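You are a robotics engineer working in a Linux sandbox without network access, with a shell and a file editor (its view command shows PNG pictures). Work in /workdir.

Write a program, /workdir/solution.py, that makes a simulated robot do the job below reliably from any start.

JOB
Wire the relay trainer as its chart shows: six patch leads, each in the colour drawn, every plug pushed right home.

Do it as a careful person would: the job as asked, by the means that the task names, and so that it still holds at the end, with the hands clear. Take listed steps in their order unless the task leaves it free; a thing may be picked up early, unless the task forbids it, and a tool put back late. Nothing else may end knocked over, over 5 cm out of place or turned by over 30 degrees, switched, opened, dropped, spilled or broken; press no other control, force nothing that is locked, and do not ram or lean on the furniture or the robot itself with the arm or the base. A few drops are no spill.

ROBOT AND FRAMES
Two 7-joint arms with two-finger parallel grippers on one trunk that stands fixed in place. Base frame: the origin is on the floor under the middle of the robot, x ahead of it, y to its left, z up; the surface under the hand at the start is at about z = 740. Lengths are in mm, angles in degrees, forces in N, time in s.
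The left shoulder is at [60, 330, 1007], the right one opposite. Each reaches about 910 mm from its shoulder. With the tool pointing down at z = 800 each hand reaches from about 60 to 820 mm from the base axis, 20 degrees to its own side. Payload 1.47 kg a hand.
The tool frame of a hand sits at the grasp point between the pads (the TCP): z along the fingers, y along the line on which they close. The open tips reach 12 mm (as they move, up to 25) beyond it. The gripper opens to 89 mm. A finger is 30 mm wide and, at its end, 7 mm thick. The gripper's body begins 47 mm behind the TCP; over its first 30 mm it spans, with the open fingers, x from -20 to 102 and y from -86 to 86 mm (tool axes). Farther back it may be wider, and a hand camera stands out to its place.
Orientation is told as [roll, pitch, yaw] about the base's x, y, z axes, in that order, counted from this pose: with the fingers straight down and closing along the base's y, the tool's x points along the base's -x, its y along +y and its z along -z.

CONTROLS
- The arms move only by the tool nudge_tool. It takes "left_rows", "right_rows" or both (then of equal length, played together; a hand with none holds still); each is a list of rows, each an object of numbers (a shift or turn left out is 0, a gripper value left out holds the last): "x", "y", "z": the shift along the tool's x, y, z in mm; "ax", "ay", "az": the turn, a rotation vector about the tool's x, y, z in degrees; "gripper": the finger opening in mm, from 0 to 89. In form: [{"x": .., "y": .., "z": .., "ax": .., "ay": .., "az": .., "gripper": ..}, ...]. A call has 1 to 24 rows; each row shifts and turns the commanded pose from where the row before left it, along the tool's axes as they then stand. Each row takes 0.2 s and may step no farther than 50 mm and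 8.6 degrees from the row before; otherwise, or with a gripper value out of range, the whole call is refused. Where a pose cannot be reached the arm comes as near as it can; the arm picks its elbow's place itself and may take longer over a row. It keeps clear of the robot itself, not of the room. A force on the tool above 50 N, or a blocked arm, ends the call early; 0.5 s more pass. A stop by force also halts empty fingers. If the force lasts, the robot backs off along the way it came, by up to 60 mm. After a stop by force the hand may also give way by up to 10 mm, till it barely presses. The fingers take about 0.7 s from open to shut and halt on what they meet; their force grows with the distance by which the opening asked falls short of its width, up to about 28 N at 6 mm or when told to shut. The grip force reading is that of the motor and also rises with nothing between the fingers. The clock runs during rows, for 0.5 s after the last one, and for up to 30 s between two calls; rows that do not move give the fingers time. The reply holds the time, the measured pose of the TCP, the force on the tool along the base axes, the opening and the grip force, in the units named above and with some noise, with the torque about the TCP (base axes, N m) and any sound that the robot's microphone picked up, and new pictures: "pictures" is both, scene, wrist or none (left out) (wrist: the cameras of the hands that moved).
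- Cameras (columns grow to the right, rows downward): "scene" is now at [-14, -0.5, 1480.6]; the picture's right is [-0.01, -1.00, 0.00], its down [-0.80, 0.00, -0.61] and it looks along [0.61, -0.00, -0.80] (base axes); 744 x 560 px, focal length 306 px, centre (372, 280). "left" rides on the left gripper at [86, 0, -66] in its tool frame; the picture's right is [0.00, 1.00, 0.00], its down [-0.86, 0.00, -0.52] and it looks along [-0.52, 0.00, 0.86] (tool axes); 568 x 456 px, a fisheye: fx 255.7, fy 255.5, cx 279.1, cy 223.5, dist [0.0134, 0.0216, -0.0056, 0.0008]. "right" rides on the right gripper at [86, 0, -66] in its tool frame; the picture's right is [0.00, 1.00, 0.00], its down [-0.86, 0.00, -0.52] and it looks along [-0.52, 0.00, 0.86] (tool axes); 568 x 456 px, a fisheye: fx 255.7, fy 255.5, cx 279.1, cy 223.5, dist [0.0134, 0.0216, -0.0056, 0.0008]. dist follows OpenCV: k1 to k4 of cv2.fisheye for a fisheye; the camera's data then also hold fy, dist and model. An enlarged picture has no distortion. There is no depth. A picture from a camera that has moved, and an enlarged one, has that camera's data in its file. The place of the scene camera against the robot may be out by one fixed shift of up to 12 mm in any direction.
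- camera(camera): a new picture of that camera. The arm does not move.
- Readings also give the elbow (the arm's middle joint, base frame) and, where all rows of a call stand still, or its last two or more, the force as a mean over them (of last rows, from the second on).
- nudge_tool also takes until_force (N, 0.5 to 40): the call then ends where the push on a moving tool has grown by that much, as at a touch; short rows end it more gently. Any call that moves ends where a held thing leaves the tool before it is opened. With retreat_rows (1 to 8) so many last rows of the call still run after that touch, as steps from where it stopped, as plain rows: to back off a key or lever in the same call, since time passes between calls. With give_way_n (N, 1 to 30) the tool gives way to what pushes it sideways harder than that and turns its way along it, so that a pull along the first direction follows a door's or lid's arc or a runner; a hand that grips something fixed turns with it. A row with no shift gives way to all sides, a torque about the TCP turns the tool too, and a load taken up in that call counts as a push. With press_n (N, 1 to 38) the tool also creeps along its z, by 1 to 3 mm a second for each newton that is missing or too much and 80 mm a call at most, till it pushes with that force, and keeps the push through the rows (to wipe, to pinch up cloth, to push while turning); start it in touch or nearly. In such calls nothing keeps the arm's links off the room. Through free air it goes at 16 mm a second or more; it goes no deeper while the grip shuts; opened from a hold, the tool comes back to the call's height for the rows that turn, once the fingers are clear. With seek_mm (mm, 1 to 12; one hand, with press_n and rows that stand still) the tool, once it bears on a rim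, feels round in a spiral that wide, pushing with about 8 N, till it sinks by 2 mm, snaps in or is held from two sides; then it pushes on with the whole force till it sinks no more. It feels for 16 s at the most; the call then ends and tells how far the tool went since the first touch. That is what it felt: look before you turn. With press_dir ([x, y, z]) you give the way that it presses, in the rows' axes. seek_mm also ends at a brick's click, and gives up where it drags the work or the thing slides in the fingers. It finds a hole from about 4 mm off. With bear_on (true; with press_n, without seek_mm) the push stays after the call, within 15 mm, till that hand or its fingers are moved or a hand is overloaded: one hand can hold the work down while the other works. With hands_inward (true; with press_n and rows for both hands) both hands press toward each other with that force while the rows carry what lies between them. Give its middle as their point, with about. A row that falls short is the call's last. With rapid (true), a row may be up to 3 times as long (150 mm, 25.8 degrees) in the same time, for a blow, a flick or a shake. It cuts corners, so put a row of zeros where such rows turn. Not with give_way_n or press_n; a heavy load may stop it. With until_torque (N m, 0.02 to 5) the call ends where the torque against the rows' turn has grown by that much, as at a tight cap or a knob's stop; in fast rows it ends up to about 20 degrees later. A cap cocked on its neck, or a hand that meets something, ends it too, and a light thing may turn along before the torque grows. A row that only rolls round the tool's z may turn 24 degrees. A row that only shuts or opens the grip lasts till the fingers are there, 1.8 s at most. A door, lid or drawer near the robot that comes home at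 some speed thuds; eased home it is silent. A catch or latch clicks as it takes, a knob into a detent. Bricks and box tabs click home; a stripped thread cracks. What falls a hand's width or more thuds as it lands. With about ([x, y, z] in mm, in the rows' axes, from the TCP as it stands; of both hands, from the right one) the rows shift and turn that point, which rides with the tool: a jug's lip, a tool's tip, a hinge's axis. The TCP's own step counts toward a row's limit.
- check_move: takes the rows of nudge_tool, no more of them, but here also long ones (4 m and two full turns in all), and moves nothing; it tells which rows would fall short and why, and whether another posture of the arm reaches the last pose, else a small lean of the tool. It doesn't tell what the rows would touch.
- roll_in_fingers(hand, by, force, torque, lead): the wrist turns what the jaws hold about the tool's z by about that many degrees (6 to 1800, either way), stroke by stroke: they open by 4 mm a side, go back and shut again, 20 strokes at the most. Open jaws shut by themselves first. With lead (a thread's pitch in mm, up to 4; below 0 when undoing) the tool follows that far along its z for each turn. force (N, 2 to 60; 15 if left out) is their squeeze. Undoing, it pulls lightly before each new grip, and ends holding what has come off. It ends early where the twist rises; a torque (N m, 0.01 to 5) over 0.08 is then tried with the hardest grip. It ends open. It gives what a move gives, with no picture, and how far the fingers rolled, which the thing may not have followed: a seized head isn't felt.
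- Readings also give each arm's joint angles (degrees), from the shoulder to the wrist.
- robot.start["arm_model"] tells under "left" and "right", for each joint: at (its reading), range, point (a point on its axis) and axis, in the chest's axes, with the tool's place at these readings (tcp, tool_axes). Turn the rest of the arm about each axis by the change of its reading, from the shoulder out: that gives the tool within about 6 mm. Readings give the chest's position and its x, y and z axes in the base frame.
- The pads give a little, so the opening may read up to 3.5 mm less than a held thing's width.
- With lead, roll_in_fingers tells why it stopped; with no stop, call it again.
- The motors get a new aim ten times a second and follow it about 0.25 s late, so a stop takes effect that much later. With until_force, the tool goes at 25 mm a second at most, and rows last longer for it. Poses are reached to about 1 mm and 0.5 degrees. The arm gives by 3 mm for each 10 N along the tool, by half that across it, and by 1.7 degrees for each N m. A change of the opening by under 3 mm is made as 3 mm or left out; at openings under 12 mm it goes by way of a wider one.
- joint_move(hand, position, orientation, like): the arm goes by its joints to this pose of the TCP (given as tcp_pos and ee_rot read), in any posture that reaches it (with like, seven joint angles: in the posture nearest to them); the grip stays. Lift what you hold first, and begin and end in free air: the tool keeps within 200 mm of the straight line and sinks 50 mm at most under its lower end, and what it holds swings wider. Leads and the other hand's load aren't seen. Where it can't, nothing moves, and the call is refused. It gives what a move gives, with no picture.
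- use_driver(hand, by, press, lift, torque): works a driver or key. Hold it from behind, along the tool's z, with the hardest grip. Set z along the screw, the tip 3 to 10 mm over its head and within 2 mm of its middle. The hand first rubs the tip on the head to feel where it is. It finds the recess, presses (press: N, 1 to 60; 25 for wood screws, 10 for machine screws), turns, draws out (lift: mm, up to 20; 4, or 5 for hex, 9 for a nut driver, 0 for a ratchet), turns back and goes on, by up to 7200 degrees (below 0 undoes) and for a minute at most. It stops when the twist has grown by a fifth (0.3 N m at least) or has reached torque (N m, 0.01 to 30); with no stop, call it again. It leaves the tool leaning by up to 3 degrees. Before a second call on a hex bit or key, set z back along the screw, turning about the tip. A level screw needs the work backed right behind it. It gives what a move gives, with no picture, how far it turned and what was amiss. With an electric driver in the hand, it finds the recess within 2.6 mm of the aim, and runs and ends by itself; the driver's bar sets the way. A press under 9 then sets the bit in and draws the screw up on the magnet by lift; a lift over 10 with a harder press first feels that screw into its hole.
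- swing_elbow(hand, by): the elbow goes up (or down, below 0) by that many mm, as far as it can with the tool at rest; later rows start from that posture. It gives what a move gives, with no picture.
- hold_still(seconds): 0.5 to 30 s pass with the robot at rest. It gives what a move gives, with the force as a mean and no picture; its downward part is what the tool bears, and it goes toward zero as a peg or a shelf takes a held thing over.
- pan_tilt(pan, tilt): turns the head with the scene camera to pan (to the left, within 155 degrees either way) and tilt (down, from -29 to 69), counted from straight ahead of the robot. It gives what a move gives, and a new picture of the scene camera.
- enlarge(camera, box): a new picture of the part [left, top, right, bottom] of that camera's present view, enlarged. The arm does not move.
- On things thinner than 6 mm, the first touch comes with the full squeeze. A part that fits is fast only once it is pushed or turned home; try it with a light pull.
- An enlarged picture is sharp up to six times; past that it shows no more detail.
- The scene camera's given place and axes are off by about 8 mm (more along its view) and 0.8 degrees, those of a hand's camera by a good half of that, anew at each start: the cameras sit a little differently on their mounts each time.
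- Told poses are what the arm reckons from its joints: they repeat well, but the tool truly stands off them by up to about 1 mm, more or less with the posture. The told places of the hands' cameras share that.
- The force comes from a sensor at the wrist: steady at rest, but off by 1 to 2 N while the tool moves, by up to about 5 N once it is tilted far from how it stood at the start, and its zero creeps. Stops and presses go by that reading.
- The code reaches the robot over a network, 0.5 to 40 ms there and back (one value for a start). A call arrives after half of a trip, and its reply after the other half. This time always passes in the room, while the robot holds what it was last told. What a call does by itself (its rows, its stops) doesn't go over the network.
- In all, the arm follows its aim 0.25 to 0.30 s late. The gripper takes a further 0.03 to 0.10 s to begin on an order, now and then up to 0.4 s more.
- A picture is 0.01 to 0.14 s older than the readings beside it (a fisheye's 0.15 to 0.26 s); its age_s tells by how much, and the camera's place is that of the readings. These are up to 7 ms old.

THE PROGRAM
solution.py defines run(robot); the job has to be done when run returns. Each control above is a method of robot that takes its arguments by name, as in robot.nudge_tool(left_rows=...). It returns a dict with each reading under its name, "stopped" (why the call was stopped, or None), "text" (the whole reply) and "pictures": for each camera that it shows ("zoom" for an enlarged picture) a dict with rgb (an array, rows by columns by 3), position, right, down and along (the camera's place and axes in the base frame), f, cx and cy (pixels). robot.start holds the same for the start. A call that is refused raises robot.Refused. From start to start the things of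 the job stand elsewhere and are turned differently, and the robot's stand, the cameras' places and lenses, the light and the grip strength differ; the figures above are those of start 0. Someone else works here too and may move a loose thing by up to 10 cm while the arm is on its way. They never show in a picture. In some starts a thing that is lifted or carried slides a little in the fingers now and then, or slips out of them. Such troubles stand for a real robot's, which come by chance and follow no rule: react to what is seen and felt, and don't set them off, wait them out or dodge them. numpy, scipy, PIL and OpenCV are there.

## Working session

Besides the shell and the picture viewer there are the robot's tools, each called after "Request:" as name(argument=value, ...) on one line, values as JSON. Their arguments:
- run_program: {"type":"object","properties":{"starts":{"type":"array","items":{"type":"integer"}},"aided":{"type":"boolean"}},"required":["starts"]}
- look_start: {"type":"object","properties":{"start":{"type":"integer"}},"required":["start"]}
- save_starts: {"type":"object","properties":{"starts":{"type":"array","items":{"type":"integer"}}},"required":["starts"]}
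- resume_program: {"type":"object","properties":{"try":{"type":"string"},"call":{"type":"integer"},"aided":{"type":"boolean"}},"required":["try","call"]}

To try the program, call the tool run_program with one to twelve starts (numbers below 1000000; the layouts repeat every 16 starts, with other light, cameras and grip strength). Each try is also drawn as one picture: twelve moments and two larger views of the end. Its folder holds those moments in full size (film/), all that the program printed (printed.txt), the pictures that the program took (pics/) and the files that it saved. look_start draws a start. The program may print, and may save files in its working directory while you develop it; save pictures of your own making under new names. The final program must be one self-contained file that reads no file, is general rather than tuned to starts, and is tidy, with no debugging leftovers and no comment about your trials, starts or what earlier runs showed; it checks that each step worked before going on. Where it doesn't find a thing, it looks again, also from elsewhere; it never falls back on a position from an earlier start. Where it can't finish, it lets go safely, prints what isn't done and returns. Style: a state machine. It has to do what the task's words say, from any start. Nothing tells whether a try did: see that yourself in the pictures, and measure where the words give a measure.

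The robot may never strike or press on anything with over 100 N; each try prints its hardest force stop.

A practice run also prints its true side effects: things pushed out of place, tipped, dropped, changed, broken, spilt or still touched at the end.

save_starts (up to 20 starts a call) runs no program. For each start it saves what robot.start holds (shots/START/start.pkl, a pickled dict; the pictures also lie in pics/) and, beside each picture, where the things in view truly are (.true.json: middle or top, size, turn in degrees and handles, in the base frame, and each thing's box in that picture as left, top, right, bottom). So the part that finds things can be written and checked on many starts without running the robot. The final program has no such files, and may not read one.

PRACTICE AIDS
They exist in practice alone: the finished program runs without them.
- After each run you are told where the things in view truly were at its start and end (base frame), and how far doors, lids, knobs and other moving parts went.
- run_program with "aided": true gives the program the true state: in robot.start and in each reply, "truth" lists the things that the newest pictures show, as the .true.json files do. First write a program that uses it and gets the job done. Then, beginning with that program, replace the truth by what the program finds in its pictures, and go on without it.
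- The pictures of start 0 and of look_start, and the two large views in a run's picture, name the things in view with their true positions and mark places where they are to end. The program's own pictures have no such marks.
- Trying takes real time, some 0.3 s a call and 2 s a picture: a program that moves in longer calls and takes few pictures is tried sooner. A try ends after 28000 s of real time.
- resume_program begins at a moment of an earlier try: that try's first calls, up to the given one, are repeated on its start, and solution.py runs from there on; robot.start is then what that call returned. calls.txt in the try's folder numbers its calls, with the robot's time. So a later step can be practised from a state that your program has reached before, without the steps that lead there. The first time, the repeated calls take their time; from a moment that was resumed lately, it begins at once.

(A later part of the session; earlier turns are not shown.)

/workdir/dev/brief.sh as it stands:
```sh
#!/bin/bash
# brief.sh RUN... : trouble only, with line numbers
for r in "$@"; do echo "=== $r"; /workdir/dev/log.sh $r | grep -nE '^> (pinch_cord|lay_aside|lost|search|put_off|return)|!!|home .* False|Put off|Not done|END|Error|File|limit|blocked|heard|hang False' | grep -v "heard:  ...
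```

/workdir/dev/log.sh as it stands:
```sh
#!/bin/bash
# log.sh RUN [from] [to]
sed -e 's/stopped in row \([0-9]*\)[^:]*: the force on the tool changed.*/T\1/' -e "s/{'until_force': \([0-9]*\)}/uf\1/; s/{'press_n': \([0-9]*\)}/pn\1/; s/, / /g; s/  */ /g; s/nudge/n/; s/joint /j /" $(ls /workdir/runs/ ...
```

Request:
run_program(starts=[76,77,78,79,80,81,82,83,84,85,86,87])

```text
start 76: the program ran to its end; ended at 1012 s after 558 calls; force stops 0; side effects: none; picture: runs/028_start76/film.png
truly, at the start (base frame, mm): red patch lead middle [526.0, 399.0, 743.0]; red plug middle [538.0, 276.0, 746.0], turned 57.0 degrees; red plug middle [584.0, 290.0, 746.0], turned 52.0 degrees; red patch lead middle [628.0, -378.0, 743.0]; red plug middle [632.0, -255.0, 746.0], turned 131.0 degrees; red plug middle [679.0, -266.0, 746.0], turned 9.0 degrees; yellow patch lead middle [653.0, 388.0, 743.0]; yellow plug middle [645.0, 264.0, 746.0], turned 150.0 degrees; yellow plug middle [693.0, 271.0, 746.0], turned 106.0 degrees; yellow patch lead middle [743.0, -383.0, 743.0]; yellow plug middle [727.0, -261.0, 746.0], turned 162.0 degrees; yellow plug middle [774.0, -264.0, 746.0], turned 24.0 degrees; blue patch lead middle [814.0, 357.0, 743.0]; blue plug middle [767.0, 243.0, 746.0], turned 17.0 degrees; blue plug middle [814.0, 233.0, 746.0], turned 104.0 degrees; blue patch lead middle [512.0, -380.0, 743.0]
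truly, at the end (base frame, mm): red patch lead middle [633.0, 75.0, 831.0]; red plug middle [585.0, 165.0, 799.0], turned 169.0 degrees; red plug middle [589.0, 60.0, 799.0], turned -159.0 degrees; red patch lead middle [659.0, 52.0, 841.0]; red plug middle [593.0, -41.0, 799.0], turned 14.0 degrees; red plug middle [587.0, 120.0, 799.0], turned 8.0 degrees; yellow patch lead middle [581.0, -30.0, 826.0]; yellow plug middle [591.0, 3.0, 799.0], turned 151.0 degrees; yellow plug middle [527.0, 58.0, 799.0], turned -154.0 degrees; yellow patch lead middle [618.0, -62.0, 853.0]; yellow plug middle [597.0, -137.0, 799.0], turned 14.0 degrees; yellow plug middle [533.0, -87.0, 799.0], turned 24.0 degrees; blue patch lead middle [594.0, 79.0, 862.0]; blue plug middle [523.0, 163.0, 799.0], turned -170.0 degrees; blue plug middle [529.0, 1.0, 799.0], turned 159.0 degrees; blue patch lead middle [529.0, -29.0, 831.0]
home 12 setbacks 1 []

start 77: the program ran to its end; ended at 960 s after 544 calls; force stops 0; side effects: none; picture: runs/028_start77/film.png
truly, at the start (base frame, mm): red patch lead middle [627.0, 360.0, 743.0]; red plug middle [586.0, 243.0, 746.0], turned 31.0 degrees; red plug middle [634.0, 237.0, 746.0], turned 27.0 degrees; red patch lead middle [727.0, -454.0, 743.0]; red plug middle [677.0, -334.0, 746.0], turned 180.0 degrees; red plug middle [722.0, -339.0, 747.0], turned -53.0 degrees; yellow patch lead middle [719.0, 331.0, 743.0]; yellow plug middle [694.0, 210.0, 746.0], turned 173.0 degrees; yellow plug middle [740.0, 210.0, 747.0], turned -177.0 degrees; yellow patch lead middle [779.0, -417.0, 743.0]; yellow plug middle [771.0, -295.0, 746.0], turned 165.0 degrees; yellow plug middle [819.0, -300.0, 746.0], turned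 168.0 degrees; blue patch lead middle [771.0, 347.0, 743.0]; blue plug middle [782.0, 227.0, 746.0], turned 23.0 degrees; blue plug middle [829.0, 236.0, 746.0], turned 16.0 degrees; blue patch lead middle [589.0, -418.0, 743.0]
truly, at the end (base frame, mm): red patch lead middle [673.0, 16.0, 828.0]; red plug middle [620.0, 108.0, 799.0], turned 173.0 degrees; red plug middle [632.0, 4.0, 799.0], turned -171.0 degrees; red patch lead middle [703.0, 2.0, 849.0]; red plug middle [645.0, -96.0, 799.0], turned 20.0 degrees; red plug middle [625.0, 64.0, 799.0], turned 33.0 degrees; yellow patch lead middle [649.0, -77.0, 826.0]; yellow plug middle [640.0, -53.0, 799.0], turned 158.0 degrees; yellow plug middle [571.0, -4.0, 799.0], turned -145.0 degrees; yellow patch lead middle [665.0, -123.0, 827.0]; yellow plug middle [657.0, -191.0, 799.0], turned 26.0 degrees; yellow plug middle [589.0, -147.0, 799.0], turned -74.0 degrees; blue patch lead middle [635.0, 22.0, 865.0]; blue plug middle [558.0, 101.0, 799.0], turned -3.0 degrees; blue plug middle [578.0, -60.0, 799.0], turned 167.0 degrees; blue patch lead middle [580.0, -90.0, 831.0]
home 12 setbacks 2 []

start 78: the program ran to its end; ended at 961 s after 547 calls; force stops 1, the hardest at 50 N; side effects: none; picture: runs/028_start78/film.png
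truly, at the start (base frame, mm): red patch lead middle [574.0, 221.0, 743.0]; red plug middle [516.0, 112.0, 746.0], turned 23.0 degrees; red plug middle [562.0, 98.0, 746.0], turned 18.0 degrees; red patch lead middle [698.0, -549.0, 745.0]; red plug middle [637.0, -449.0, 746.0], turned -165.0 degrees; red plug middle [680.0, -422.0, 747.0], turned 13.0 degrees; yellow patch lead middle [662.0, 256.0, 743.0]; yellow plug middle [644.0, 134.0, 746.0], turned 146.0 degrees; yellow plug middle [692.0, 137.0, 746.0], turned 102.0 degrees; yellow patch lead middle [738.0, -552.0, 743.0]; yellow plug middle [746.0, -427.0, 746.0], turned 168.0 degrees; yellow plug middle [790.0, -444.0, 746.0], turned -7.0 degrees; blue patch lead middle [756.0, 241.0, 743.0]; blue plug middle [726.0, 122.0, 746.0], turned 25.0 degrees; blue plug middle [773.0, 119.0, 746.0], turned 112.0 degrees; blue patch lead middle [562.0, -507.0, 743.0]
truly, at the end (base frame, mm): red patch lead middle [660.0, -61.0, 824.0]; red plug middle [591.0, 4.0, 799.0], turned 166.0 degrees; red plug middle [586.0, -101.0, 799.0], turned -159.0 degrees; red patch lead middle [655.0, -119.0, 849.0]; red plug middle [581.0, -202.0, 799.0], turned 4.0 degrees; red plug middle [589.0, -41.0, 799.0], turned 9.0 degrees; yellow patch lead middle [585.0, -115.0, 834.0]; yellow plug middle [583.0, -158.0, 799.0], turned 180.0 degrees; yellow plug middle [524.0, -98.0, 799.0], turned -140.0 degrees; yellow patch lead middle [581.0, -315.0, 810.0]; yellow plug middle [576.0, -298.0, 799.0], turned -19.0 degrees; yellow plug middle [517.0, -243.0, 799.0], turned -163.0 degrees; blue patch lead middle [587.0, -68.0, 872.0]; blue plug middle [521.0, -155.0, 799.0], turned -179.0 degrees; blue plug middle [529.0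, 7.0, 799.0], turned 2.0 degrees; blue patch lead middle [567.0, -170.0, 855.0]
home 12 setbacks 0 []

start 79: the program ran to its end; ended at 989 s after 544 calls; force stops 0; side effects: none; picture: runs/028_start79/film.png
truly, at the start (base frame, mm): red patch lead middle [501.0, 362.0, 743.0]; red plug middle [521.0, 240.0, 746.0], turned 60.0 degrees; red plug middle [566.0, 257.0, 746.0], turned 55.0 degrees; red patch lead middle [637.0, -415.0, 743.0]; red plug middle [626.0, -292.0, 746.0], turned 138.0 degrees; red plug middle [674.0, -297.0, 746.0], turned 17.0 degrees; yellow patch lead middle [683.0, 358.0, 743.0]; yellow plug middle [643.0, 241.0, 746.0], turned 135.0 degrees; yellow plug middle [691.0, 234.0, 746.0], turned 91.0 degrees; yellow patch lead middle [737.0, -406.0, 743.0]; yellow plug middle [716.0, -285.0, 746.0], turned 164.0 degrees; yellow plug middle [764.0, -286.0, 746.0], turned 27.0 degrees; blue patch lead middle [777.0, 333.0, 743.0]; blue plug middle [759.0, 211.0, 746.0], turned 31.0 degrees; blue plug middle [807.0, 213.0, 746.0], turned 118.0 degrees; blue patch lead middle [545.0, -445.0, 743.0]
truly, at the end (base frame, mm): red patch lead middle [637.0, 2.0, 830.0]; red plug middle [600.0, 98.0, 799.0], turned 161.0 degrees; red plug middle [593.0, -6.0, 799.0], turned -180.0 degrees; red patch lead middle [661.0, -26.0, 845.0]; red plug middle [586.0, -107.0, 799.0], turned 9.0 degrees; red plug middle [597.0, 54.0, 799.0], turned -13.0 degrees; yellow patch lead middle [583.0, -93.0, 826.0]; yellow plug middle [589.0, -63.0, 799.0], turned 150.0 degrees; yellow plug middle [531.0, -2.0, 799.0], turned -155.0 degrees; yellow patch lead middle [587.0, -214.0, 810.0]; yellow plug middle [579.0,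 -203.0, 799.0], turned -5.0 degrees; yellow plug middle [521.0, -147.0, 799.0], turned -154.0 degrees; blue patch lead middle [569.0, 45.0, 827.0]; blue plug middle [527.0, -59.0, 799.0], turned -180.0 degrees; blue plug middle [538.0, 103.0, 799.0], turned 42.0 degrees; blue patch lead middle [579.0, -78.0, 849.0]
home 12 setbacks 0 []

start 80: the program ran to its end; ended at 1087 s after 636 calls; force stops 0; side effects: none; picture: runs/028_start80/film.png
truly, at the start (base frame, mm): red patch lead middle [422.0, 284.0, 743.0]; red plug middle [436.0, 162.0, 746.0], turned 57.0 degrees; red plug middle [482.0, 176.0, 746.0], turned 52.0 degrees; red patch lead middle [643.0, -383.0, 743.0]; red plug middle [640.0, -260.0, 746.0], turned 134.0 degrees; red plug middle [688.0, -268.0, 746.0], turned 12.0 degrees; yellow patch lead middle [629.0, 383.0, 743.0]; yellow plug middle [599.0, 263.0, 746.0], turned 140.0 degrees; yellow plug middle [647.0, 261.0, 746.0], turned 96.0 degrees; yellow patch lead middle [791.0, -301.0, 743.0]; yellow plug middle [811.0, -180.0, 746.0], turned 144.0 degrees; yellow plug middle [856.0, -197.0, 746.0], turned 7.0 degrees; blue patch lead middle [754.0, 401.0, 743.0]; blue plug middle [722.0, 282.0, 746.0], turned 25.0 degrees; blue plug middle [770.0, 279.0, 746.0], turned 111.0 degrees; blue patch lead middle [471.0, -330.0, 743.0]
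truly, at the end (base frame, mm): red patch lead middle [692.0, 142.0, 844.0]; red plug middle [627.0, 71.0, 799.0], turned -144.0 degrees; red plug middle [624.0, 176.0, 799.0], turned -16.0 degrees; red patch lead middle [697.0, 62.0, 846.0]; red plug middle [630.0, -30.0, 799.0], turned 16.0 degrees; red plug middle [625.0, 131.0, 799.0], turned 5.0 degrees; yellow patch lead middle [632.0, -10.0, 825.0]; yellow plug middle [628.0, 14.0, 799.0], turned 159.0 degrees; yellow plug middle [565.0, 70.0, 799.0], turned -151.0 degrees; yellow patch lead middle [598.0, -47.0, 826.0]; yellow plug middle [569.0, -75.0, 799.0], turned -156.0 degrees; yellow plug middle [632.0, -126.0, 799.0], turned 67.0 degrees; blue patch lead middle [631.0, 88.0, 859.0]; blue plug middle [562.0, 175.0, 799.0], turned -179.0 degrees; blue plug middle [566.0, 13.0, 799.0], turned -178.0 degrees; blue patch lead middle [581.0, 3.0, 831.0]
home 12 setbacks 8 ['Put off: the bore of socket X1 cannot be found.']

start 81: the program ran to its end; ended at 978 s after 548 calls; force stops 0; side effects: none; picture: runs/028_start81/film.png
truly, at the start (base frame, mm): red patch lead middle [517.0, 288.0, 743.0]; red plug middle [528.0, 165.0, 746.0], turned 56.0 degrees; red plug middle [574.0, 179.0, 746.0], turned 51.0 degrees; red patch lead middle [640.0, -442.0, 743.0]; red plug middle [614.0, -321.0, 746.0], turned 146.0 degrees; red plug middle [662.0, -320.0, 746.0], turned 24.0 degrees; yellow patch lead middle [679.0, 283.0, 743.0]; yellow plug middle [622.0, 174.0, 746.0], turned 126.0 degrees; yellow plug middle [668.0, 160.0, 746.0], turned 82.0 degrees; yellow patch lead middle [788.0, -456.0, 743.0]; yellow plug middle [717.0, -356.0, 746.0], turned -171.0 degrees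; yellow plug middle [761.0, -336.0, 746.0], turned 52.0 degrees; blue patch lead middle [800.0, 277.0, 743.0]; blue plug middle [726.0, 179.0, 746.0], turned 2.0 degrees; blue plug middle [769.0, 158.0, 746.0], turned 89.0 degrees; blue patch lead middle [469.0, -451.0, 743.0]
truly, at the end (base frame, mm): red patch lead middle [620.0, -20.0, 829.0]; red plug middle [576.0, 76.0, 799.0], turned 170.0 degrees; red plug middle [578.0, -29.0, 799.0], turned -177.0 degrees; red patch lead middle [649.0, -45.0, 840.0]; red plug middle [581.0, -130.0, 799.0], turned 8.0 degrees; red plug middle [577.0, 31.0, 799.0], turned -22.0 degrees; yellow patch lead middle [573.0, -117.0, 826.0]; yellow plug middle [580.0, -86.0, 799.0], turned 153.0 degrees; yellow plug middle [516.0, -31.0, 799.0], turned -151.0 degrees; yellow patch lead middle [598.0, -241.0, 820.0]; yellow plug middle [583.0, -226.0, 799.0], turned -26.0 degrees; yellow plug middle [520.0, -175.0, 799.0], turned -118.0 degrees; blue patch lead middle [585.0, -8.0, 857.0]; blue plug middle [514.0, 74.0, 799.0], turned -171.0 degrees; blue plug middle [518.0, -87.0, 799.0], turned 177.0 degrees; blue patch lead middle [500.0, -97.0, 860.0]
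home 12 setbacks 0 []

start 82: the program ran to its end; ended at 969 s after 537 calls; force stops 0; side effects: none; picture: runs/028_start82/film.png
truly, at the start (base frame, mm): red patch lead middle [455.0, 220.0, 743.0]; red plug middle [450.0, 97.0, 746.0], turned 48.0 degrees; red plug middle [498.0, 105.0, 746.0], turned 44.0 degrees; red patch lead middle [635.0, -444.0, 743.0]; red plug middle [630.0, -321.0, 746.0], turned 139.0 degrees; red plug middle [678.0, -328.0, 746.0], turned 10.0 degrees; yellow patch lead middle [654.0, 303.0, 744.0]; yellow plug middle [612.0, 185.0, 746.0], turned 172.0 degrees; yellow plug middle [661.0, 181.0, 746.0], turned -4.0 degrees; yellow patch lead middle [708.0, -462.0, 743.0]; yellow plug middle [718.0, -339.0, 746.0], turned 143.0 degrees; yellow plug middle [764.0, -352.0, 746.0], turned 12.0 degrees; blue patch lead middle [723.0, 322.0, 744.0]; blue plug middle [707.0, 200.0, 746.0], turned 177.0 degrees; blue plug middle [756.0, 203.0, 746.0], turned 5.0 degrees; blue patch lead middle [502.0, -475.0, 743.0]
truly, at the end (base frame, mm): red patch lead middle [718.0, 27.0, 843.0]; red plug middle [647.0, -41.0, 799.0], turned -152.0 degrees; red plug middle [653.0, 64.0, 799.0], turned -16.0 degrees; red patch lead middle [716.0, -56.0, 840.0]; red plug middle [642.0, -142.0, 799.0], turned 12.0 degrees; red plug middle [650.0, 19.0, 799.0], turned 20.0 degrees; yellow patch lead middle [630.0, -129.0, 825.0]; yellow plug middle [644.0, -98.0, 799.0], turned 144.0 degrees; yellow plug middle [585.0, -37.0, 799.0], turned -165.0 degrees; yellow patch lead middle [656.0, -156.0, 848.0]; yellow plug middle [637.0, -237.0, 799.0], turned 8.0 degrees; yellow plug middle [578.0, -182.0, 799.0],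 turned 19.0 degrees; blue patch lead middle [656.0, -13.0, 855.0]; blue plug middle [591.0, 67.0, 799.0], turned 174.0 degrees; blue plug middle [582.0, -94.0, 799.0], turned -118.0 degrees; blue patch lead middle [634.0, -109.0, 858.0]
home 12 setbacks 1 []

start 83: the program ran to its end; ended at 993 s after 543 calls; force stops 0; side effects: none; picture: runs/028_start83/film.png
truly, at the start (base frame, mm): red patch lead middle [445.0, 242.0, 743.0]; red plug middle [410.0, 123.0, 746.0], turned 34.0 degrees; red plug middle [458.0, 119.0, 746.0], turned 30.0 degrees; red patch lead middle [679.0, -369.0, 743.0]; red plug middle [623.0, -259.0, 746.0], turned 46.0 degrees; red plug middle [669.0, -247.0, 746.0], turned 45.0 degrees; yellow patch lead middle [684.0, 385.0, 743.0]; yellow plug middle [643.0, 269.0, 746.0], turned 134.0 degrees; yellow plug middle [690.0, 262.0, 746.0], turned 91.0 degrees; yellow patch lead middle [743.0, -361.0, 744.0]; yellow plug middle [735.0, -253.0, 747.0], turned 166.0 degrees; yellow plug middle [776.0, -231.0, 747.0], turned 167.0 degrees; blue patch lead middle [787.0, 403.0, 743.0]; blue plug middle [771.0, 281.0, 746.0], turned 31.0 degrees; blue plug middle [819.0, 283.0, 746.0], turned 118.0 degrees; blue patch lead middle [562.0, -335.0, 743.0]
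truly, at the end (base frame, mm): red patch lead middle [662.0, 124.0, 843.0]; red plug middle [597.0, 52.0, 799.0], turned -151.0 degrees; red plug middle [592.0, 157.0, 799.0], turned -15.0 degrees; red patch lead middle [668.0, 42.0, 841.0]; red plug middle [603.0, -48.0, 799.0], turned 22.0 degrees; red plug middle [594.0, 112.0, 799.0], turned 18.0 degrees; yellow patch lead middle [591.0, -37.0, 825.0]; yellow plug middle [600.0, -4.0, 799.0], turned 156.0 degrees; yellow plug middle [536.0, 49.0, 799.0], turned -160.0 degrees; yellow patch lead middle [617.0, -65.0, 851.0]; yellow plug middle [607.0, -144.0, 799.0], turned 19.0 degrees; yellow plug middle [543.0, -95.0, 799.0], turned 21.0 degrees; blue patch lead middle [602.0, 73.0, 862.0]; blue plug middle [530.0, 154.0, 799.0], turned -179.0 degrees; blue plug middle [538.0, -8.0, 799.0], turned 163.0 degrees; blue patch lead middle [589.0, -14.0, 862.0]
home 12 setbacks 0 []

start 84: the program ran to its end; ended at 977 s after 551 calls; force stops 0; side effects: none; picture: runs/028_start84/film.png
truly, at the start (base frame, mm): red patch lead middle [423.0, 270.0, 743.0]; red plug middle [479.0, 160.0, 746.0], turned 78.0 degrees; red plug middle [516.0, 190.0, 746.0], turned 73.0 degrees; red patch lead middle [650.0, -464.0, 743.0]; red plug middle [626.0, -343.0, 746.0], turned 144.0 degrees; red plug middle [674.0, -343.0, 746.0], turned 23.0 degrees; yellow patch lead middle [639.0, 285.0, 743.0]; yellow plug middle [644.0, 158.0, 746.0], turned -178.0 degrees; yellow plug middle [687.0, 176.0, 746.0], turned -176.0 degrees; yellow patch lead middle [744.0, -459.0, 743.0]; yellow plug middle [716.0, -339.0, 746.0], turned 167.0 degrees; yellow plug middle [764.0, -337.0, 746.0],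 turned 30.0 degrees; blue patch lead middle [706.0, 309.0, 743.0]; blue plug middle [733.0, 190.0, 746.0], turned 27.0 degrees; blue plug middle [776.0, 207.0, 746.0], turned 69.0 degrees; blue patch lead middle [479.0, -445.0, 743.0]
truly, at the end (base frame, mm): red patch lead middle [632.0, 50.0, 832.0]; red plug middle [627.0, -48.0, 799.0], turned -150.0 degrees; red plug middle [609.0, 55.0, 799.0], turned 15.0 degrees; red patch lead middle [698.0, -49.0, 837.0]; red plug middle [644.0, -148.0, 799.0], turned 19.0 degrees; red plug middle [617.0, 11.0, 799.0], turned 32.0 degrees; yellow patch lead middle [645.0, -129.0, 827.0]; yellow plug middle [637.0, -104.0, 799.0], turned 154.0 degrees; yellow plug middle [566.0, -59.0, 799.0], turned -143.0 degrees; yellow patch lead middle [665.0, -170.0, 828.0]; yellow plug middle [661.0, -242.0, 799.0], turned 25.0 degrees; yellow plug middle [591.0, -202.0, 799.0], turned -43.0 degrees; blue patch lead middle [631.0, -22.0, 855.0]; blue plug middle [548.0, 45.0, 799.0], turned 176.0 degrees; blue plug middle [576.0, -115.0, 799.0], turned -162.0 degrees; blue patch lead middle [613.0, -115.0, 856.0]
home 12 setbacks 0 []

start 85: the program ran to its end; ended at 966 s after 531 calls; force stops 0; side effects: none; picture: runs/028_start85/film.png
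truly, at the start (base frame, mm): red patch lead middle [568.0, 240.0, 743.0]; red plug middle [578.0, 117.0, 746.0], turned 55.0 degrees; red plug middle [624.0, 130.0, 746.0], turned 50.0 degrees; red patch lead middle [740.0, -523.0, 743.0]; red plug middle [678.0, -417.0, 746.0], turned 20.0 degrees; red plug middle [723.0, -400.0, 746.0], turned 17.0 degrees; yellow patch lead middle [679.0, 261.0, 743.0]; yellow plug middle [665.0, 138.0, 746.0], turned 147.0 degrees; yellow plug middle [713.0, 142.0, 746.0], turned 103.0 degrees; yellow patch lead middle [786.0, -519.0, 744.0]; yellow plug middle [827.0, -402.0, 746.0], turned 150.0 degrees; yellow plug middle [867.0, -428.0, 746.0], turned 150.0 degrees; blue patch lead middle [806.0, 238.0, 743.0]; blue plug middle [773.0, 120.0, 746.0], turned 24.0 degrees; blue plug middle [820.0, 116.0, 746.0], turned 110.0 degrees; blue patch lead middle [602.0, -546.0, 743.0]
truly, at the end (base frame, mm): red patch lead middle [718.0, -29.0, 835.0]; red plug middle [655.0, -96.0, 799.0], turned 167.0 degrees; red plug middle [643.0, 9.0, 799.0], turned -5.0 degrees; red patch lead middle [728.0, -109.0, 840.0]; red plug middle [666.0, -196.0, 799.0], turned 26.0 degrees; red plug middle [648.0, -36.0, 799.0], turned -38.0 degrees; yellow patch lead middle [666.0, -68.0, 843.0]; yellow plug middle [661.0, -152.0, 799.0], turned -166.0 degrees; yellow plug middle [593.0, -103.0, 799.0], turned 28.0 degrees; yellow patch lead middle [687.0, -222.0, 829.0]; yellow plug middle [676.0, -291.0, 799.0], turned 21.0 degrees; yellow plug middle [609.0, -247.0, 799.0], turned -68.0 degrees; blue patch lead middle [630.0, -49.0, 826.0]; blue plug middle [599.0, -159.0, 799.0], turned -170.0 degrees; blue plug middle [581.0, 2.0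, 799.0], turned -3.0 degrees; blue patch lead middle [638.0, -164.0, 851.0]
home 12 setbacks 1 []

start 86: the program ran to its end; ended at 946 s after 532 calls; force stops 0; side effects: none; picture: runs/028_start86/film.png
truly, at the start (base frame, mm): red patch lead middle [517.0, 256.0, 743.0]; red plug middle [517.0, 132.0, 746.0], turned 50.0 degrees; red plug middle [564.0, 141.0, 746.0], turned 46.0 degrees; red patch lead middle [638.0, -542.0, 743.0]; red plug middle [642.0, -419.0, 746.0], turned 131.0 degrees; red plug middle [689.0, -430.0, 746.0], turned 10.0 degrees; yellow patch lead middle [617.0, 275.0, 743.0]; yellow plug middle [606.0, 150.0, 746.0], turned 164.0 degrees; yellow plug middle [654.0, 157.0, 746.0], turned 21.0 degrees; yellow patch lead middle [761.0, -524.0, 743.0]; yellow plug middle [731.0, -405.0, 746.0], turned 168.0 degrees; yellow plug middle [778.0, -402.0, 746.0], turned 31.0 degrees; blue patch lead middle [705.0, 235.0, 743.0]; blue plug middle [737.0, 115.0, 746.0], turned 31.0 degrees; blue plug middle [778.0, 139.0, 746.0], turned 99.0 degrees; blue patch lead middle [518.0, -490.0, 743.0]
truly, at the end (base frame, mm): red patch lead middle [736.0, -54.0, 841.0]; red plug middle [665.0, 12.0, 799.0], turned 157.0 degrees; red plug middle [662.0, -93.0, 799.0], turned -168.0 degrees; red patch lead middle [731.0, -105.0, 843.0]; red plug middle [659.0, -193.0, 799.0], turned 11.0 degrees; red plug middle [664.0, -33.0, 799.0], turned 22.0 degrees; yellow patch lead middle [647.0, -180.0, 824.0]; yellow plug middle [660.0, -150.0, 799.0], turned 151.0 degrees; yellow plug middle [600.0, -91.0, 799.0], turned -159.0 degrees; yellow patch lead middle [647.0, -234.0, 851.0]; yellow plug middle [656.0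, -290.0, 799.0], turned 9.0 degrees; yellow plug middle [595.0, -236.0, 799.0], turned -18.0 degrees; blue patch lead middle [627.0, -74.0, 830.0]; blue plug middle [603.0, 14.0, 799.0], turned 167.0 degrees; blue plug middle [598.0, -148.0, 799.0], turned -141.0 degrees; blue patch lead middle [651.0, -162.0, 859.0]
home 12 setbacks 0 []

start 87: the program ran to its end; ended at 945 s after 540 calls; force stops 1, the hardest at 50 N; side effects: none; picture: runs/028_start87/film.png
truly, at the start (base frame, mm): red patch lead middle [529.0, 407.0, 743.0]; red plug middle [503.0, 286.0, 746.0], turned 39.0 degrees; red plug middle [551.0, 286.0, 746.0], turned 34.0 degrees; red patch lead middle [675.0, -392.0, 743.0]; red plug middle [632.0, -275.0, 746.0], turned 22.0 degrees; red plug middle [672.0, -271.0, 746.0], turned 15.0 degrees; yellow patch lead middle [684.0, 398.0, 743.0]; yellow plug middle [643.0, 282.0, 746.0], turned 108.0 degrees; yellow plug middle [690.0, 275.0, 746.0], turned 152.0 degrees; yellow patch lead middle [757.0, -372.0, 743.0]; yellow plug middle [729.0, -254.0, 746.0], turned 178.0 degrees; yellow plug middle [776.0, -249.0, 746.0], turned 170.0 degrees; blue patch lead middle [767.0, 391.0, 743.0]; blue plug middle [785.0, 269.0, 746.0], turned 166.0 degrees; blue plug middle [830.0, 287.0, 746.0], turned 152.0 degrees; blue patch lead middle [528.0, -392.0, 743.0]
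truly, at the end (base frame, mm): red patch lead middle [625.0, 69.0, 828.0]; red plug middle [563.0, 156.0, 799.0], turned 178.0 degrees; red plug middle [585.0, 53.0, 799.0], turned -173.0 degrees; red patch lead middle [656.0, 55.0, 846.0]; red plug middle [606.0, -46.0, 799.0], turned 32.0 degrees; red plug middle [573.0, 112.0, 799.0], turned 22.0 degrees; yellow patch lead middle [589.0, -38.0, 825.0]; yellow plug middle [597.0, -3.0, 799.0], turned 164.0 degrees; yellow plug middle [524.0, 40.0, 799.0], turned -144.0 degrees; yellow patch lead middle [596.0, -82.0, 851.0]; yellow plug middle [626.0, -140.0, 799.0], turned 22.0 degrees; yellow plug middle [554.0, -102.0, 799.0], turned 16.0 degrees; blue patch lead middle [570.0, 40.0, 862.0]; blue plug middle [503.0, 143.0, 799.0], turned -168.0 degrees; blue plug middle [536.0, -16.0, 799.0], turned 176.0 degrees; blue patch lead middle [541.0, -45.0, 831.0]
home 12 setbacks 0 []
```

```bash
cd /workdir; dev/brief.sh 028_start{76,77,78,79,80,81,82,83,84,85,86,87}; cat dev/e44.py; for s in 76 77 78 79 80 81 82 83 84 85 86 87; do dev/log.sh 028_start$s | awk '/^> withdraw/{f=1;next} /^> /{f=0} f' | grep -E ' T[0-9]|stopped|block' ; done
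```

```text
=== 028_start76
148: !! setback 0 the plug or the trainer does not keep its place
633:END calls 558 sim 1012.3 real 1468
=== 028_start77
312: !! setback 0 a yellow plug does not lie still
412: !! setback 0 a blue plug does not lie still
620:END calls 544 sim 959.8 real 1413
=== 028_start78
493: #449 n l t788 [519.0 6.1 843.2] F[-2.0 1.3 -2.7] w6.0 pn22 stopped in row 2 (left hand): the force on the tool pass
621:END calls 547 sim 960.7 real 1364
=== 028_start79
618:END calls 544 sim 988.4 real 1375
=== 028_start80
339: !! setback 0 the plug or the trainer does not keep its place
350: #325 n r t565 [605.0 -151.4 841.2] F[-0.1 -0.3 -0.1] w12.8 d-19.6 uf3 stopped in row 5 (right hand): the arm was bl
352: !! setback 1 the bore of socket X1 cannot be found
360: #333 n r t575 [604.6 -152.3 830.3] F[0.8 0.0 -0.7] w12.8 d-8.0 uf3 stopped in row 6 (right hand): the arm was block
362: !! setback 2 the bore of socket X1 cannot be found
370: #341 n r t585 [604.4 -152.2 833.7] F[-0.2 -0.4 -0.2] w12.8 d-11.3 uf3 stopped in row 5 (right hand): the arm was bl
372: !! setback 3 the bore of socket X1 cannot be found
380: #349 n r t595 [604.5 -152.3 833.8] F[-0.4 -0.4 -0.1] w12.8 d-11.1 uf3 stopped in row 5 (right hand): the arm was bl
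382: !! setback 4 the bore of socket X1 cannot be found
390: #357 n r t605 [604.0 -152.6 832.6] F[0.3 0.2 -0.7] w12.8 d-9.8 uf3 stopped in row 5 (right hand): the arm was block
392: !! setback 5 the bore of socket X1 cannot be found
400: #365 n r t615 [604.2 -152.9 832.1] F[-0.4 -0.4 0.2] w12.8 d-9.1 uf3 stopped in row 5 (right hand): the arm was bloc
402: !! setback 6 the bore of socket X1 cannot be found
410: #373 n r t625 [604.5 -152.9 834.1] F[0.1 -0.7 0.3] w12.8 d-10.8 uf3 stopped in row 5 (right hand): the arm was bloc
412: !! setback 7 the bore of socket X1 cannot be found
413:Put off: the bore of socket X1 cannot be found.
414:> put_off 
729:END calls 636 sim 1087.0 real 1710
=== 028_start81
623:END calls 548 sim 978.4 real 1429
=== 028_start82
405: !! setback 0 a blue plug does not lie still
611:END calls 537 sim 968.9 real 1413
=== 028_start83
616:END calls 543 sim 993.1 real 1467
=== 028_start84
624:END calls 551 sim 976.5 real 1440
=== 028_start85
252: #238 n l t428 [650.7 -153.3 834.6] F[-1.7 1.8 2.0] w6.0 pn38 stopped in row 6 (left hand): the arm was blocked; the
307: !! setback 0 a yellow plug does not lie still
608:END calls 531 sim 966.3 real 1348
=== 028_start86
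255: #241 n l t426 [652.3 -145.4 834.9] F[-2.3 1.6 3.0] w5.9 pn38 stopped in row 6 (left hand): the arm was blocked; the
607:END calls 532 sim 945.6 real 1333
=== 028_start87
195: #194 n r t327 [557.1 99.4 811.8] F[-0.1 0.9 1.1] w12.8 d14.1 pn15 stopped in row 6 (right hand): the force on the t
614:END calls 540 sim 944.7 real 1393
from dbg import *
import re
ims=[]
for d in sorted(glob.glob('/workdir/runs/02[23]_*')):
    r=os.path.basename(d)
    f=sorted(glob.glob(d+'/p*_inspect.pkl'))[-1]
    s=Snap(f); v=s.view
    p=s.bench.panel.out([-50,70,15]); size=320
    c=v.project(p); k=size/2/(150*v.pixels_per_mm(p))
    im=cv2.warpAffine(v.rgb,np.c_[k*np.eye(2),size/2-k*c],(size,size),flags=cv2.INTER_AREA)[...,::-1].copy()
    cv2.putText(im,r,(3,14),0,.5,(0,255,0),1); ims.append(im)
sheet(ims,6)
 #132 n l t220 [596.3 53.2 829.2] F[0.3 -1.2 0.1] w24.0 uf5 T2
 #133 n l t221 [596.4 53.2 828.9] F[0.2 -1.2 0.2] w24.0 uf5 T1
 #135 n l t223 [596.7 53.4 828.8] F[0.0 -1.1 0.6] w24.0 uf6 T1
 #136 n l t224 [596.4 53.2 829.3] F[-0.2 -0.6 0.5] w24.0 uf6 T1
```

```bash
cd /workdir; W=190 dev/log.sh 028_start80 305 460; grep -l "#132 nudge l t220" runs/028_*/log.txt
```

```text
 home S4 True bias [ 0.3 -0.2 0. ]
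> withdraw 
 #290 n r t496 [555.8 68.3 833.3] F[-0.3 -0.1 0.4] w24.0 
 #291 n r t500 [469.4 67.8 849.6] F[0.1 -0.6 0.2] w24.0 uf5 
 #292 n r t503 [469.0 66.6 907.7] F[-0.1 -0.5 0.1] w24.0 uf5 
> choose 
> reach_plug ('yellow' 'X1' 'mid[ 812.3 -180.1 746.2] az69 el-0')
 #293 j r t505 [553.7 2.1 920.5] F[-0.2 0.0 -0.3] w24.0 [34 22 16 130 53 -39 19] 0 
 #294 j r t507 [638.8 -62.1 934.8] F[0.0 -0.2 0.0] w24.0 [-18 25 50 125 30 -16 49] 1 
 #295 j r t509 [722.9 -125.4 918.2] F[-0.2 -0.1 0.3] w24.0 [-4 30 21 100 37 21 78] 1 
 #296 j r t510 [808.1 -189.6 852.3] F[-0.1 -0.4 0.3] w24.0 [8 60 -2 49 19 59 125] 2 
 Style(lean=20 roll=0 skew=-15 flip=False) depth 6.5 over 0
> pinch_plug ('yellow' 'X1' 'mid[ 811.7 -179.1 746.2] az69 el-0')
 #299 n r t513 [807.4 -189.1 787.7] F[0.0 -0.2 0.1] w28.8 
 measure_lying_plug mid[ 811.7 -179.1 746.2] az69 el-0 share 0.96
 #302 n r t517 [807.4 -189.2 785.1] F[0.0 -0.2 -0.1] w28.8 
 #303 n r t519 [807.3 -189.2 768.7] F[0.0 -0.3 0.3] w28.8 uf3 T7
 #304 n r t521 [807.5 -188.1 770.0] F[-0.8 0.7 2.6] w12.8 
 #305 n r t522 [806.9 -188.9 838.2] F[-0.3 -0.4 -0.6] w12.8 
> hoist 
 #306 n r t528 [697.6 -240.8 1085.7] F[-0.1 0.4 0.1] w12.8 
 #307 n r t531 [633.4 -270.6 1185.4] F[0.2 -0.1 -0.2] w12.8 
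 hang True [ 633.4 -270.6 1185.4] X1 [-6. 12. 14. 71. -2. 83. -4.]
 #308 n r t535 [403.5 -255.9 1183.1] F[-0.3 -0.1 0.1] w12.8 
 hang True [ 403.5 -255.9 1183.1] X1 [ -6. -34. 11. 116. 8. 83. -7.]
 #309 n r t540 [335.8 -17.9 1184.7] F[0.0 -0.2 -0.2] w12.8 
 hang True [ 335.8 -17.9 1184.7] X1 [ 11. -24. 27. 106. 15. 82. -15.]
 #310 n r t542 [380.6 -42.9 1075.3] F[0.1 -0.1 0.0] w12.8 
 landing mid[393.8 7.2 746.2] az151 el0
> carry 
 #311 j r t545 [475.2 -70.4 967.3] F[0.1 -0.1 -0.1] w12.8 [28 -13 10 151 36 -2 -26] 0 
 #312 j r t547 [569.0 -97.6 861.1] F[0.1 0.0 -0.1] w12.8 [28 36 4 141 16 -68 -3] 1 
> aim 
 measure_held_plug mid[-1.8 0.6 24. ] az180 el10 share 0.83
 !! setback 0 the plug or the trainer does not keep its place
 held [-30.9 0.7 28.9] [-0.986 0.003 0.165] now mid[590.1 -92.1 851.1] az-163 el-80 target [566.4 69.5 785.2]
> carry 
 #317 j r t553 [567.3 -115.8 857.8] F[0.0 -0.4 0.1] w12.8 [-18 26 30 143 -27 -36 0] 0 
 #318 j r t554 [566.1 -125.4 856.3] F[0.0 -0.4 -0.1] w12.8 [-38 39 41 138 -50 -35 -3] 0 
 #319 j r t556 [565.1 -134.5 855.7] F[-0.1 -0.2 -0.2] w12.8 [-56 74 56 142 -41 -44 -51] 0 
> aim 
 measure_held_plug mid[-3. 0.9 24.7] az180 el9 share 0.92
 held [-32.1 1. 29.4] [-0.987 0.004 0.16] now mid[ 582.2 -117.7 848.5] az-87 el-90 target [ 633. -124.8 785.2]
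> start_plug 
 #324 n r t562 [604.9 -152.5 829.1] F[0.4 -0.7 0.0] w12.8 d-7.3 
 #325 n r t565 [605.0 -151.4 841.2] F[-0.1 -0.3 -0.1] w12.8 d-19.6 uf3 stopped in row 5 (right hand): the arm was blocked (forearm on something outside); the commanded pose is now the measur
 #326 n r t566 [604.3 -151.4 875.6] F[0.0 -0.1 -0.4] w12.8 d-54.2 
 !! setback 1 the bore of socket X1 cannot be found
> carry 
 #327 j r t567 [563.7 -134.4 856.1] F[0.3 -0.3 -0.1] w12.8 [-56 75 56 142 -42 -44 -51] 0 
> aim 
 measure_held_plug mid[-3.6 0.9 25.3] az180 el9 share 0.92
 held [-32.8 1. 29.9] [-0.988 0.002 0.154] now mid[ 581.9 -117. 848.8] az-157 el-90 target [ 633. -124.5 785.2]
> start_plug 
 #332 n r t573 [605.3 -153.1 830.3] F[0.0 -0.3 0.0] w12.8 d-8.0 
 #333 n r t575 [604.6 -152.3 830.3] F[0.8 0.0 -0.7] w12.8 d-8.0 uf3 stopped in row 6 (right hand): the arm was blocked (forearm on something outside); the commanded pose is now the measured 
 #334 n r t576 [604.9 -152.7 863.9] F[-0.1 -0.6 0.0] w12.8 d-41.8 
 !! setback 2 the bore of socket X1 cannot be found
> carry 
 #335 j r t577 [563.7 -133.8 856.6] F[-0.2 -0.4 0.0] w12.8 [-56 75 56 142 -41 -44 -52] 0 
> aim 
 measure_held_plug mid[-4. 1. 25.7] az180 el9 share 0.92
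 held [-33.2 1.1 30.1] [-0.989 0.005 0.151] now mid[ 581.8 -116.7 848.7] az-126 el-90 target [ 633.1 -124.5 785.2]
> start_plug 
 #340 n r t584 [604.7 -152.6 831.6] F[-0.2 -0.3 0.1] w12.8 d-8.9 
 #341 n r t585 [604.4 -152.2 833.7] F[-0.2 -0.4 -0.2] w12.8 d-11.3 uf3 stopped in row 5 (right hand): the arm was blocked (forearm on something outside); the commanded pose is now the measur
 #342 n r t586 [605.2 -152.3 867.4] F[0.2 -0.5 -0.2] w12.8 d-45.2 
 !! setback 3 the bore of socket X1 cannot be found
> carry 
 #343 j r t587 [563.6 -134.8 857.1] F[-0.1 -0.2 -0.1] w12.8 [-55 74 55 142 -42 -45 -50] 2 
> aim 
 measure_held_plug mid[-4.2 0.6 26. ] az180 el9 share 0.90
 held [-33.4 0.7 30.4] [-0.989 0.004 0.15] now mid[ 581.8 -117.3 849.2] az-109 el-90 target [ 632.9 -124.5 785.2]
> start_plug 
 #348 n r t594 [604.9 -152.3 831.3] F[0.2 -0.4 -0.8] w12.8 d-8.5 
 #349 n r t595 [604.5 -152.3 833.8] F[-0.4 -0.4 -0.1] w12.8 d-11.1 uf3 stopped in row 5 (right hand): the arm was blocked (forearm on something outside); the commanded pose is now the measur
 #350 n r t596 [604.3 -152.4 867.7] F[-0.1 -0.6 -0.5] w12.8 d-45.3 
 !! setback 4 the bore of socket X1 cannot be found
> carry 
 #351 j r t597 [563.3 -135.0 857.6] F[0.2 0.0 -0.3] w12.8 [-56 75 55 142 -43 -44 -50] 2 
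> aim 
 measure_held_plug mid[-4.2 0.9 26.2] az180 el9 share 0.90
 held [-33.4 1. 30.6] [-0.989 0.003 0.149] now mid[ 581.8 -117.5 849.6] az-68 el-90 target [ 633.1 -124.5 785.2]
> start_plug 
 #356 n r t604 [604.8 -152.6 830.4] F[0.0 -0.4 0.1] w12.8 d-7.6 
 #357 n r t605 [604.0 -152.6 832.6] F[0.3 0.2 -0.7] w12.8 d-9.8 uf3 stopped in row 5 (right hand): the arm was blocked (forearm on something outside); the commanded pose is now the measured 
 #358 n r t606 [605.4 -152.9 866.4] F[-0.3 -0.2 -0.2] w12.8 d-43.9 
 !! setback 5 the bore of socket X1 cannot be found
> carry 
 #359 j r t607 [564.0 -135.0 857.4] F[0.1 -0.2 -0.2] w12.8 [-56 75 55 142 -43 -44 -51] 2 
> aim 
 measure_held_plug mid[-4.3 0.5 26.4] az180 el9 share 0.90
 held [-33.5 0.6 30.7] [-0.989 0.005 0.148] now mid[ 581.7 -117.1 849.4] az-16 el-90 target [ 633.1 -124.5 785.2]
> start_plug 
 #364 n r t614 [604.3 -153.5 830.5] F[0.2 -0.4 -0.2] w12.8 d-7.7 
 #365 n r t615 [604.2 -152.9 832.1] F[-0.4 -0.4 0.2] w12.8 d-9.1 uf3 stopped in row 5 (right hand): the arm was blocked (forearm on something outside); the commanded pose is now the measured
 #366 n r t616 [604.4 -154.1 865.7] F[-0.1 -0.2 -0.3] w12.8 d-43.0 
 !! setback 6 the bore of socket X1 cannot be found
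> carry 
 #367 j r t617 [563.5 -135.5 857.3] F[0.0 -0.7 -0.7] w12.8 [-56 76 56 142 -43 -44 -51] 2 
> aim 
 measure_held_plug mid[-4.8 0.7 26.4] az180 el8 share 0.91
 held [-34. 0.8 30.6] [-0.99 0.005 0.144] now mid[ 582.4 -117.3 848.9] az-148 el-90 target [ 632.9 -124.5 785.2]
> start_plug 
 #372 n r t624 [604.1 -153.1 831.8] F[-0.3 -0.3 -0.2] w12.8 d-8.4 
 #373 n r t625 [604.5 -152.9 834.1] F[0.1 -0.7 0.3] w12.8 d-10.8 uf3 stopped in row 5 (right hand): the arm was blocked (forearm on something outside); the commanded pose is now the measured
 #374 n r t626 [604.1 -152.9 868.0] F[-0.1 -0.3 -0.2] w12.8 d-45.0 
 !! setback 7 the bore of socket X1 cannot be found
Put off: the bore of socket X1 cannot be found.
> put_off 
 #375 j r t628 [612.5 -190.0 862.3] F[-0.3 -0.6 0.2] w12.8 [-58 40 66 128 -16 11 -60] 0 
 #376 j r t629 [619.9 -224.7 857.0] F[-0.2 0.1 -0.6] w12.8 [-30 26 39 114 0 36 -77] 0 
 #377 j r t631 [635.6 -296.5 846.0] F[-0.1 -0.3 -0.3] w12.8 [8 28 -2 99 -9 54 -78] 0 
 #378 n r t632 [635.8 -296.5 786.5] F[-0.1 -0.2 -0.1] w12.8 
 #379 n r t634 [635.8 -296.0 770.3] F[-0.2 -0.1 0.2] w12.8 uf3 T8
 #380 n r t636 [635.8 -296.0 770.3] F[-0.2 -0.2 0.0] w26.0 
 #381 n r t637 [635.0 -296.6 840.4] F[-0.6 -0.2 -0.3] w25.6 
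> choose 
> find_plug ('yellow' 'X1' 'mid[393.8 7.2 746.2] az151 el0')
 #382 j r t639 [327.0 -35.2 896.4] F[-0.3 -0.4 -0.1] w25.6 [47 -20 1 159 -2 19 5] 1 
> reach_plug ('yellow' 'X1' 'mid[422.3 6.6 746.2] az133 el0')
 #385 j r t645 [430.1 -1.4 852.5] F[-0.6 -0.2 0.0] w25.6 [36 16 -2 118 26 53 64] 0 
 Style(lean=20 roll=0 skew=0 flip=False) depth 6.5 over 0
> pinch_plug ('yellow' 'X1' 'mid[421.5 7.6 746.2] az135 el-0')
 #388 n r t648 [429.3 -0.1 786.8] F[-0.2 0.1 -0.1] w21.6 
 measure_lying_plug mid[421.4 6.9 746.2] az134 el-0 share 0.95
 #391 n r t652 [429.0 -1.1 786.1] F[-0.4 -0.1 0.1] w21.6 
 #392 n r t654 [429.4 -0.6 768.8] F[-0.3 -0.6 0.6] w21.6 uf3 T7
 #393 n r t655 [429.4 -0.6 768.9] F[-0.4 -0.4 0.3] w12.8 
 #394 n r t656 [430.0 -1.4 839.5] F[0.0 -0.3 -0.4] w12.8 
> hoist 
 #395 n r t662 [389.8 -24.6 1183.6] F[-0.3 -0.1 -0.2] w12.8 
 hang True [ 389.8 -24.6 1183.6] X1 [ 40. -13. 6. 98. -7. 82. 35.]
 #396 n r t666 [338.3 -19.4 1184.3] F[-0.1 0.1 -0.4] w12.8 
 hang True [ 338.3 -19.4 1184.3] X1 [ 49. -21. -1. 107. 1. 79. -3.]
 #397 n r t669 [382.9 -43.9 1074.8] F[-0.4 -0.4 0.1] w12.8 
 landing mid[395.3 5.7 746.2] az151 el0
> carry 
 #398 j r t671 [477.3 -71.6 967.7] F[-0.1 -0.2 0.1] w12.8 [40 -13 -6 152 18 -2 -18] 2 
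 #399 j r t673 [571.1 -98.4 860.8] F[-0.1 -0.3 -0.2] w12.8 [29 36 3 141 16 -68 -3] 0 
> aim 
 measure_held_plug mid[-4.2 0.5 25.9] az-180 el19 share 0.86
 held [-32. 0.4 35.6] [-0.944 -0.001 0.33] now mid[593.2 -92.6 848. ] az-154 el-89 target [ 632.9 -125.1 785.2]
> start_plug 
 #404 n r t679 [596.2 -135.7 834.5] F[-0.3 -0.5 0.3] w12.8 d-7.0 
 #405 n r t681 [596.1 -135.0 826.3] F[0.0 0.0 0.5] w12.8 d0.9 uf3 T7
 #406 n r t682 [611.0 -131.0 830.2] F[-0.6 -0.5 0.1] w12.8 d-3.4 
 #407 n r t684 [610.9 -131.3 825.1] F[-0.5 -0.7 0.4] w12.8 d1.7 uf3 T6
 #408 n r t686 [609.9 -131.9 817.4] F[0.4 -0.7 3.9] w12.8 d9.4 pn9 
 #409 n r t688 [609.6 -132.1 809.9] F[-0.8 -0.6 11.2] w12.8 d16.6 pn15 ['heard: snap'] 
> seat_plug 
 #410 n r t690 [609.6 -132.1 809.9] F[-0.4 -0.2 0.3] w23.6 
 #411 n r t691 [621.7 -129.0 835.1] F[-0.3 -0.2 0.1] w23.6 
 #412 n r t691 [622.5 -128.8 842.5] F[-0.2 -0.2 0.2] w23.6 
 #413 n r t692 [623.4 -128.9 842.7] F[1.1 0.2 0.2] w5.6 
 #414 n r t694 [624.2 -128.0 841.5] F[-0.2 -0.1 11.3] w5.6 pn12 
runs/028_start84/log.txt
```

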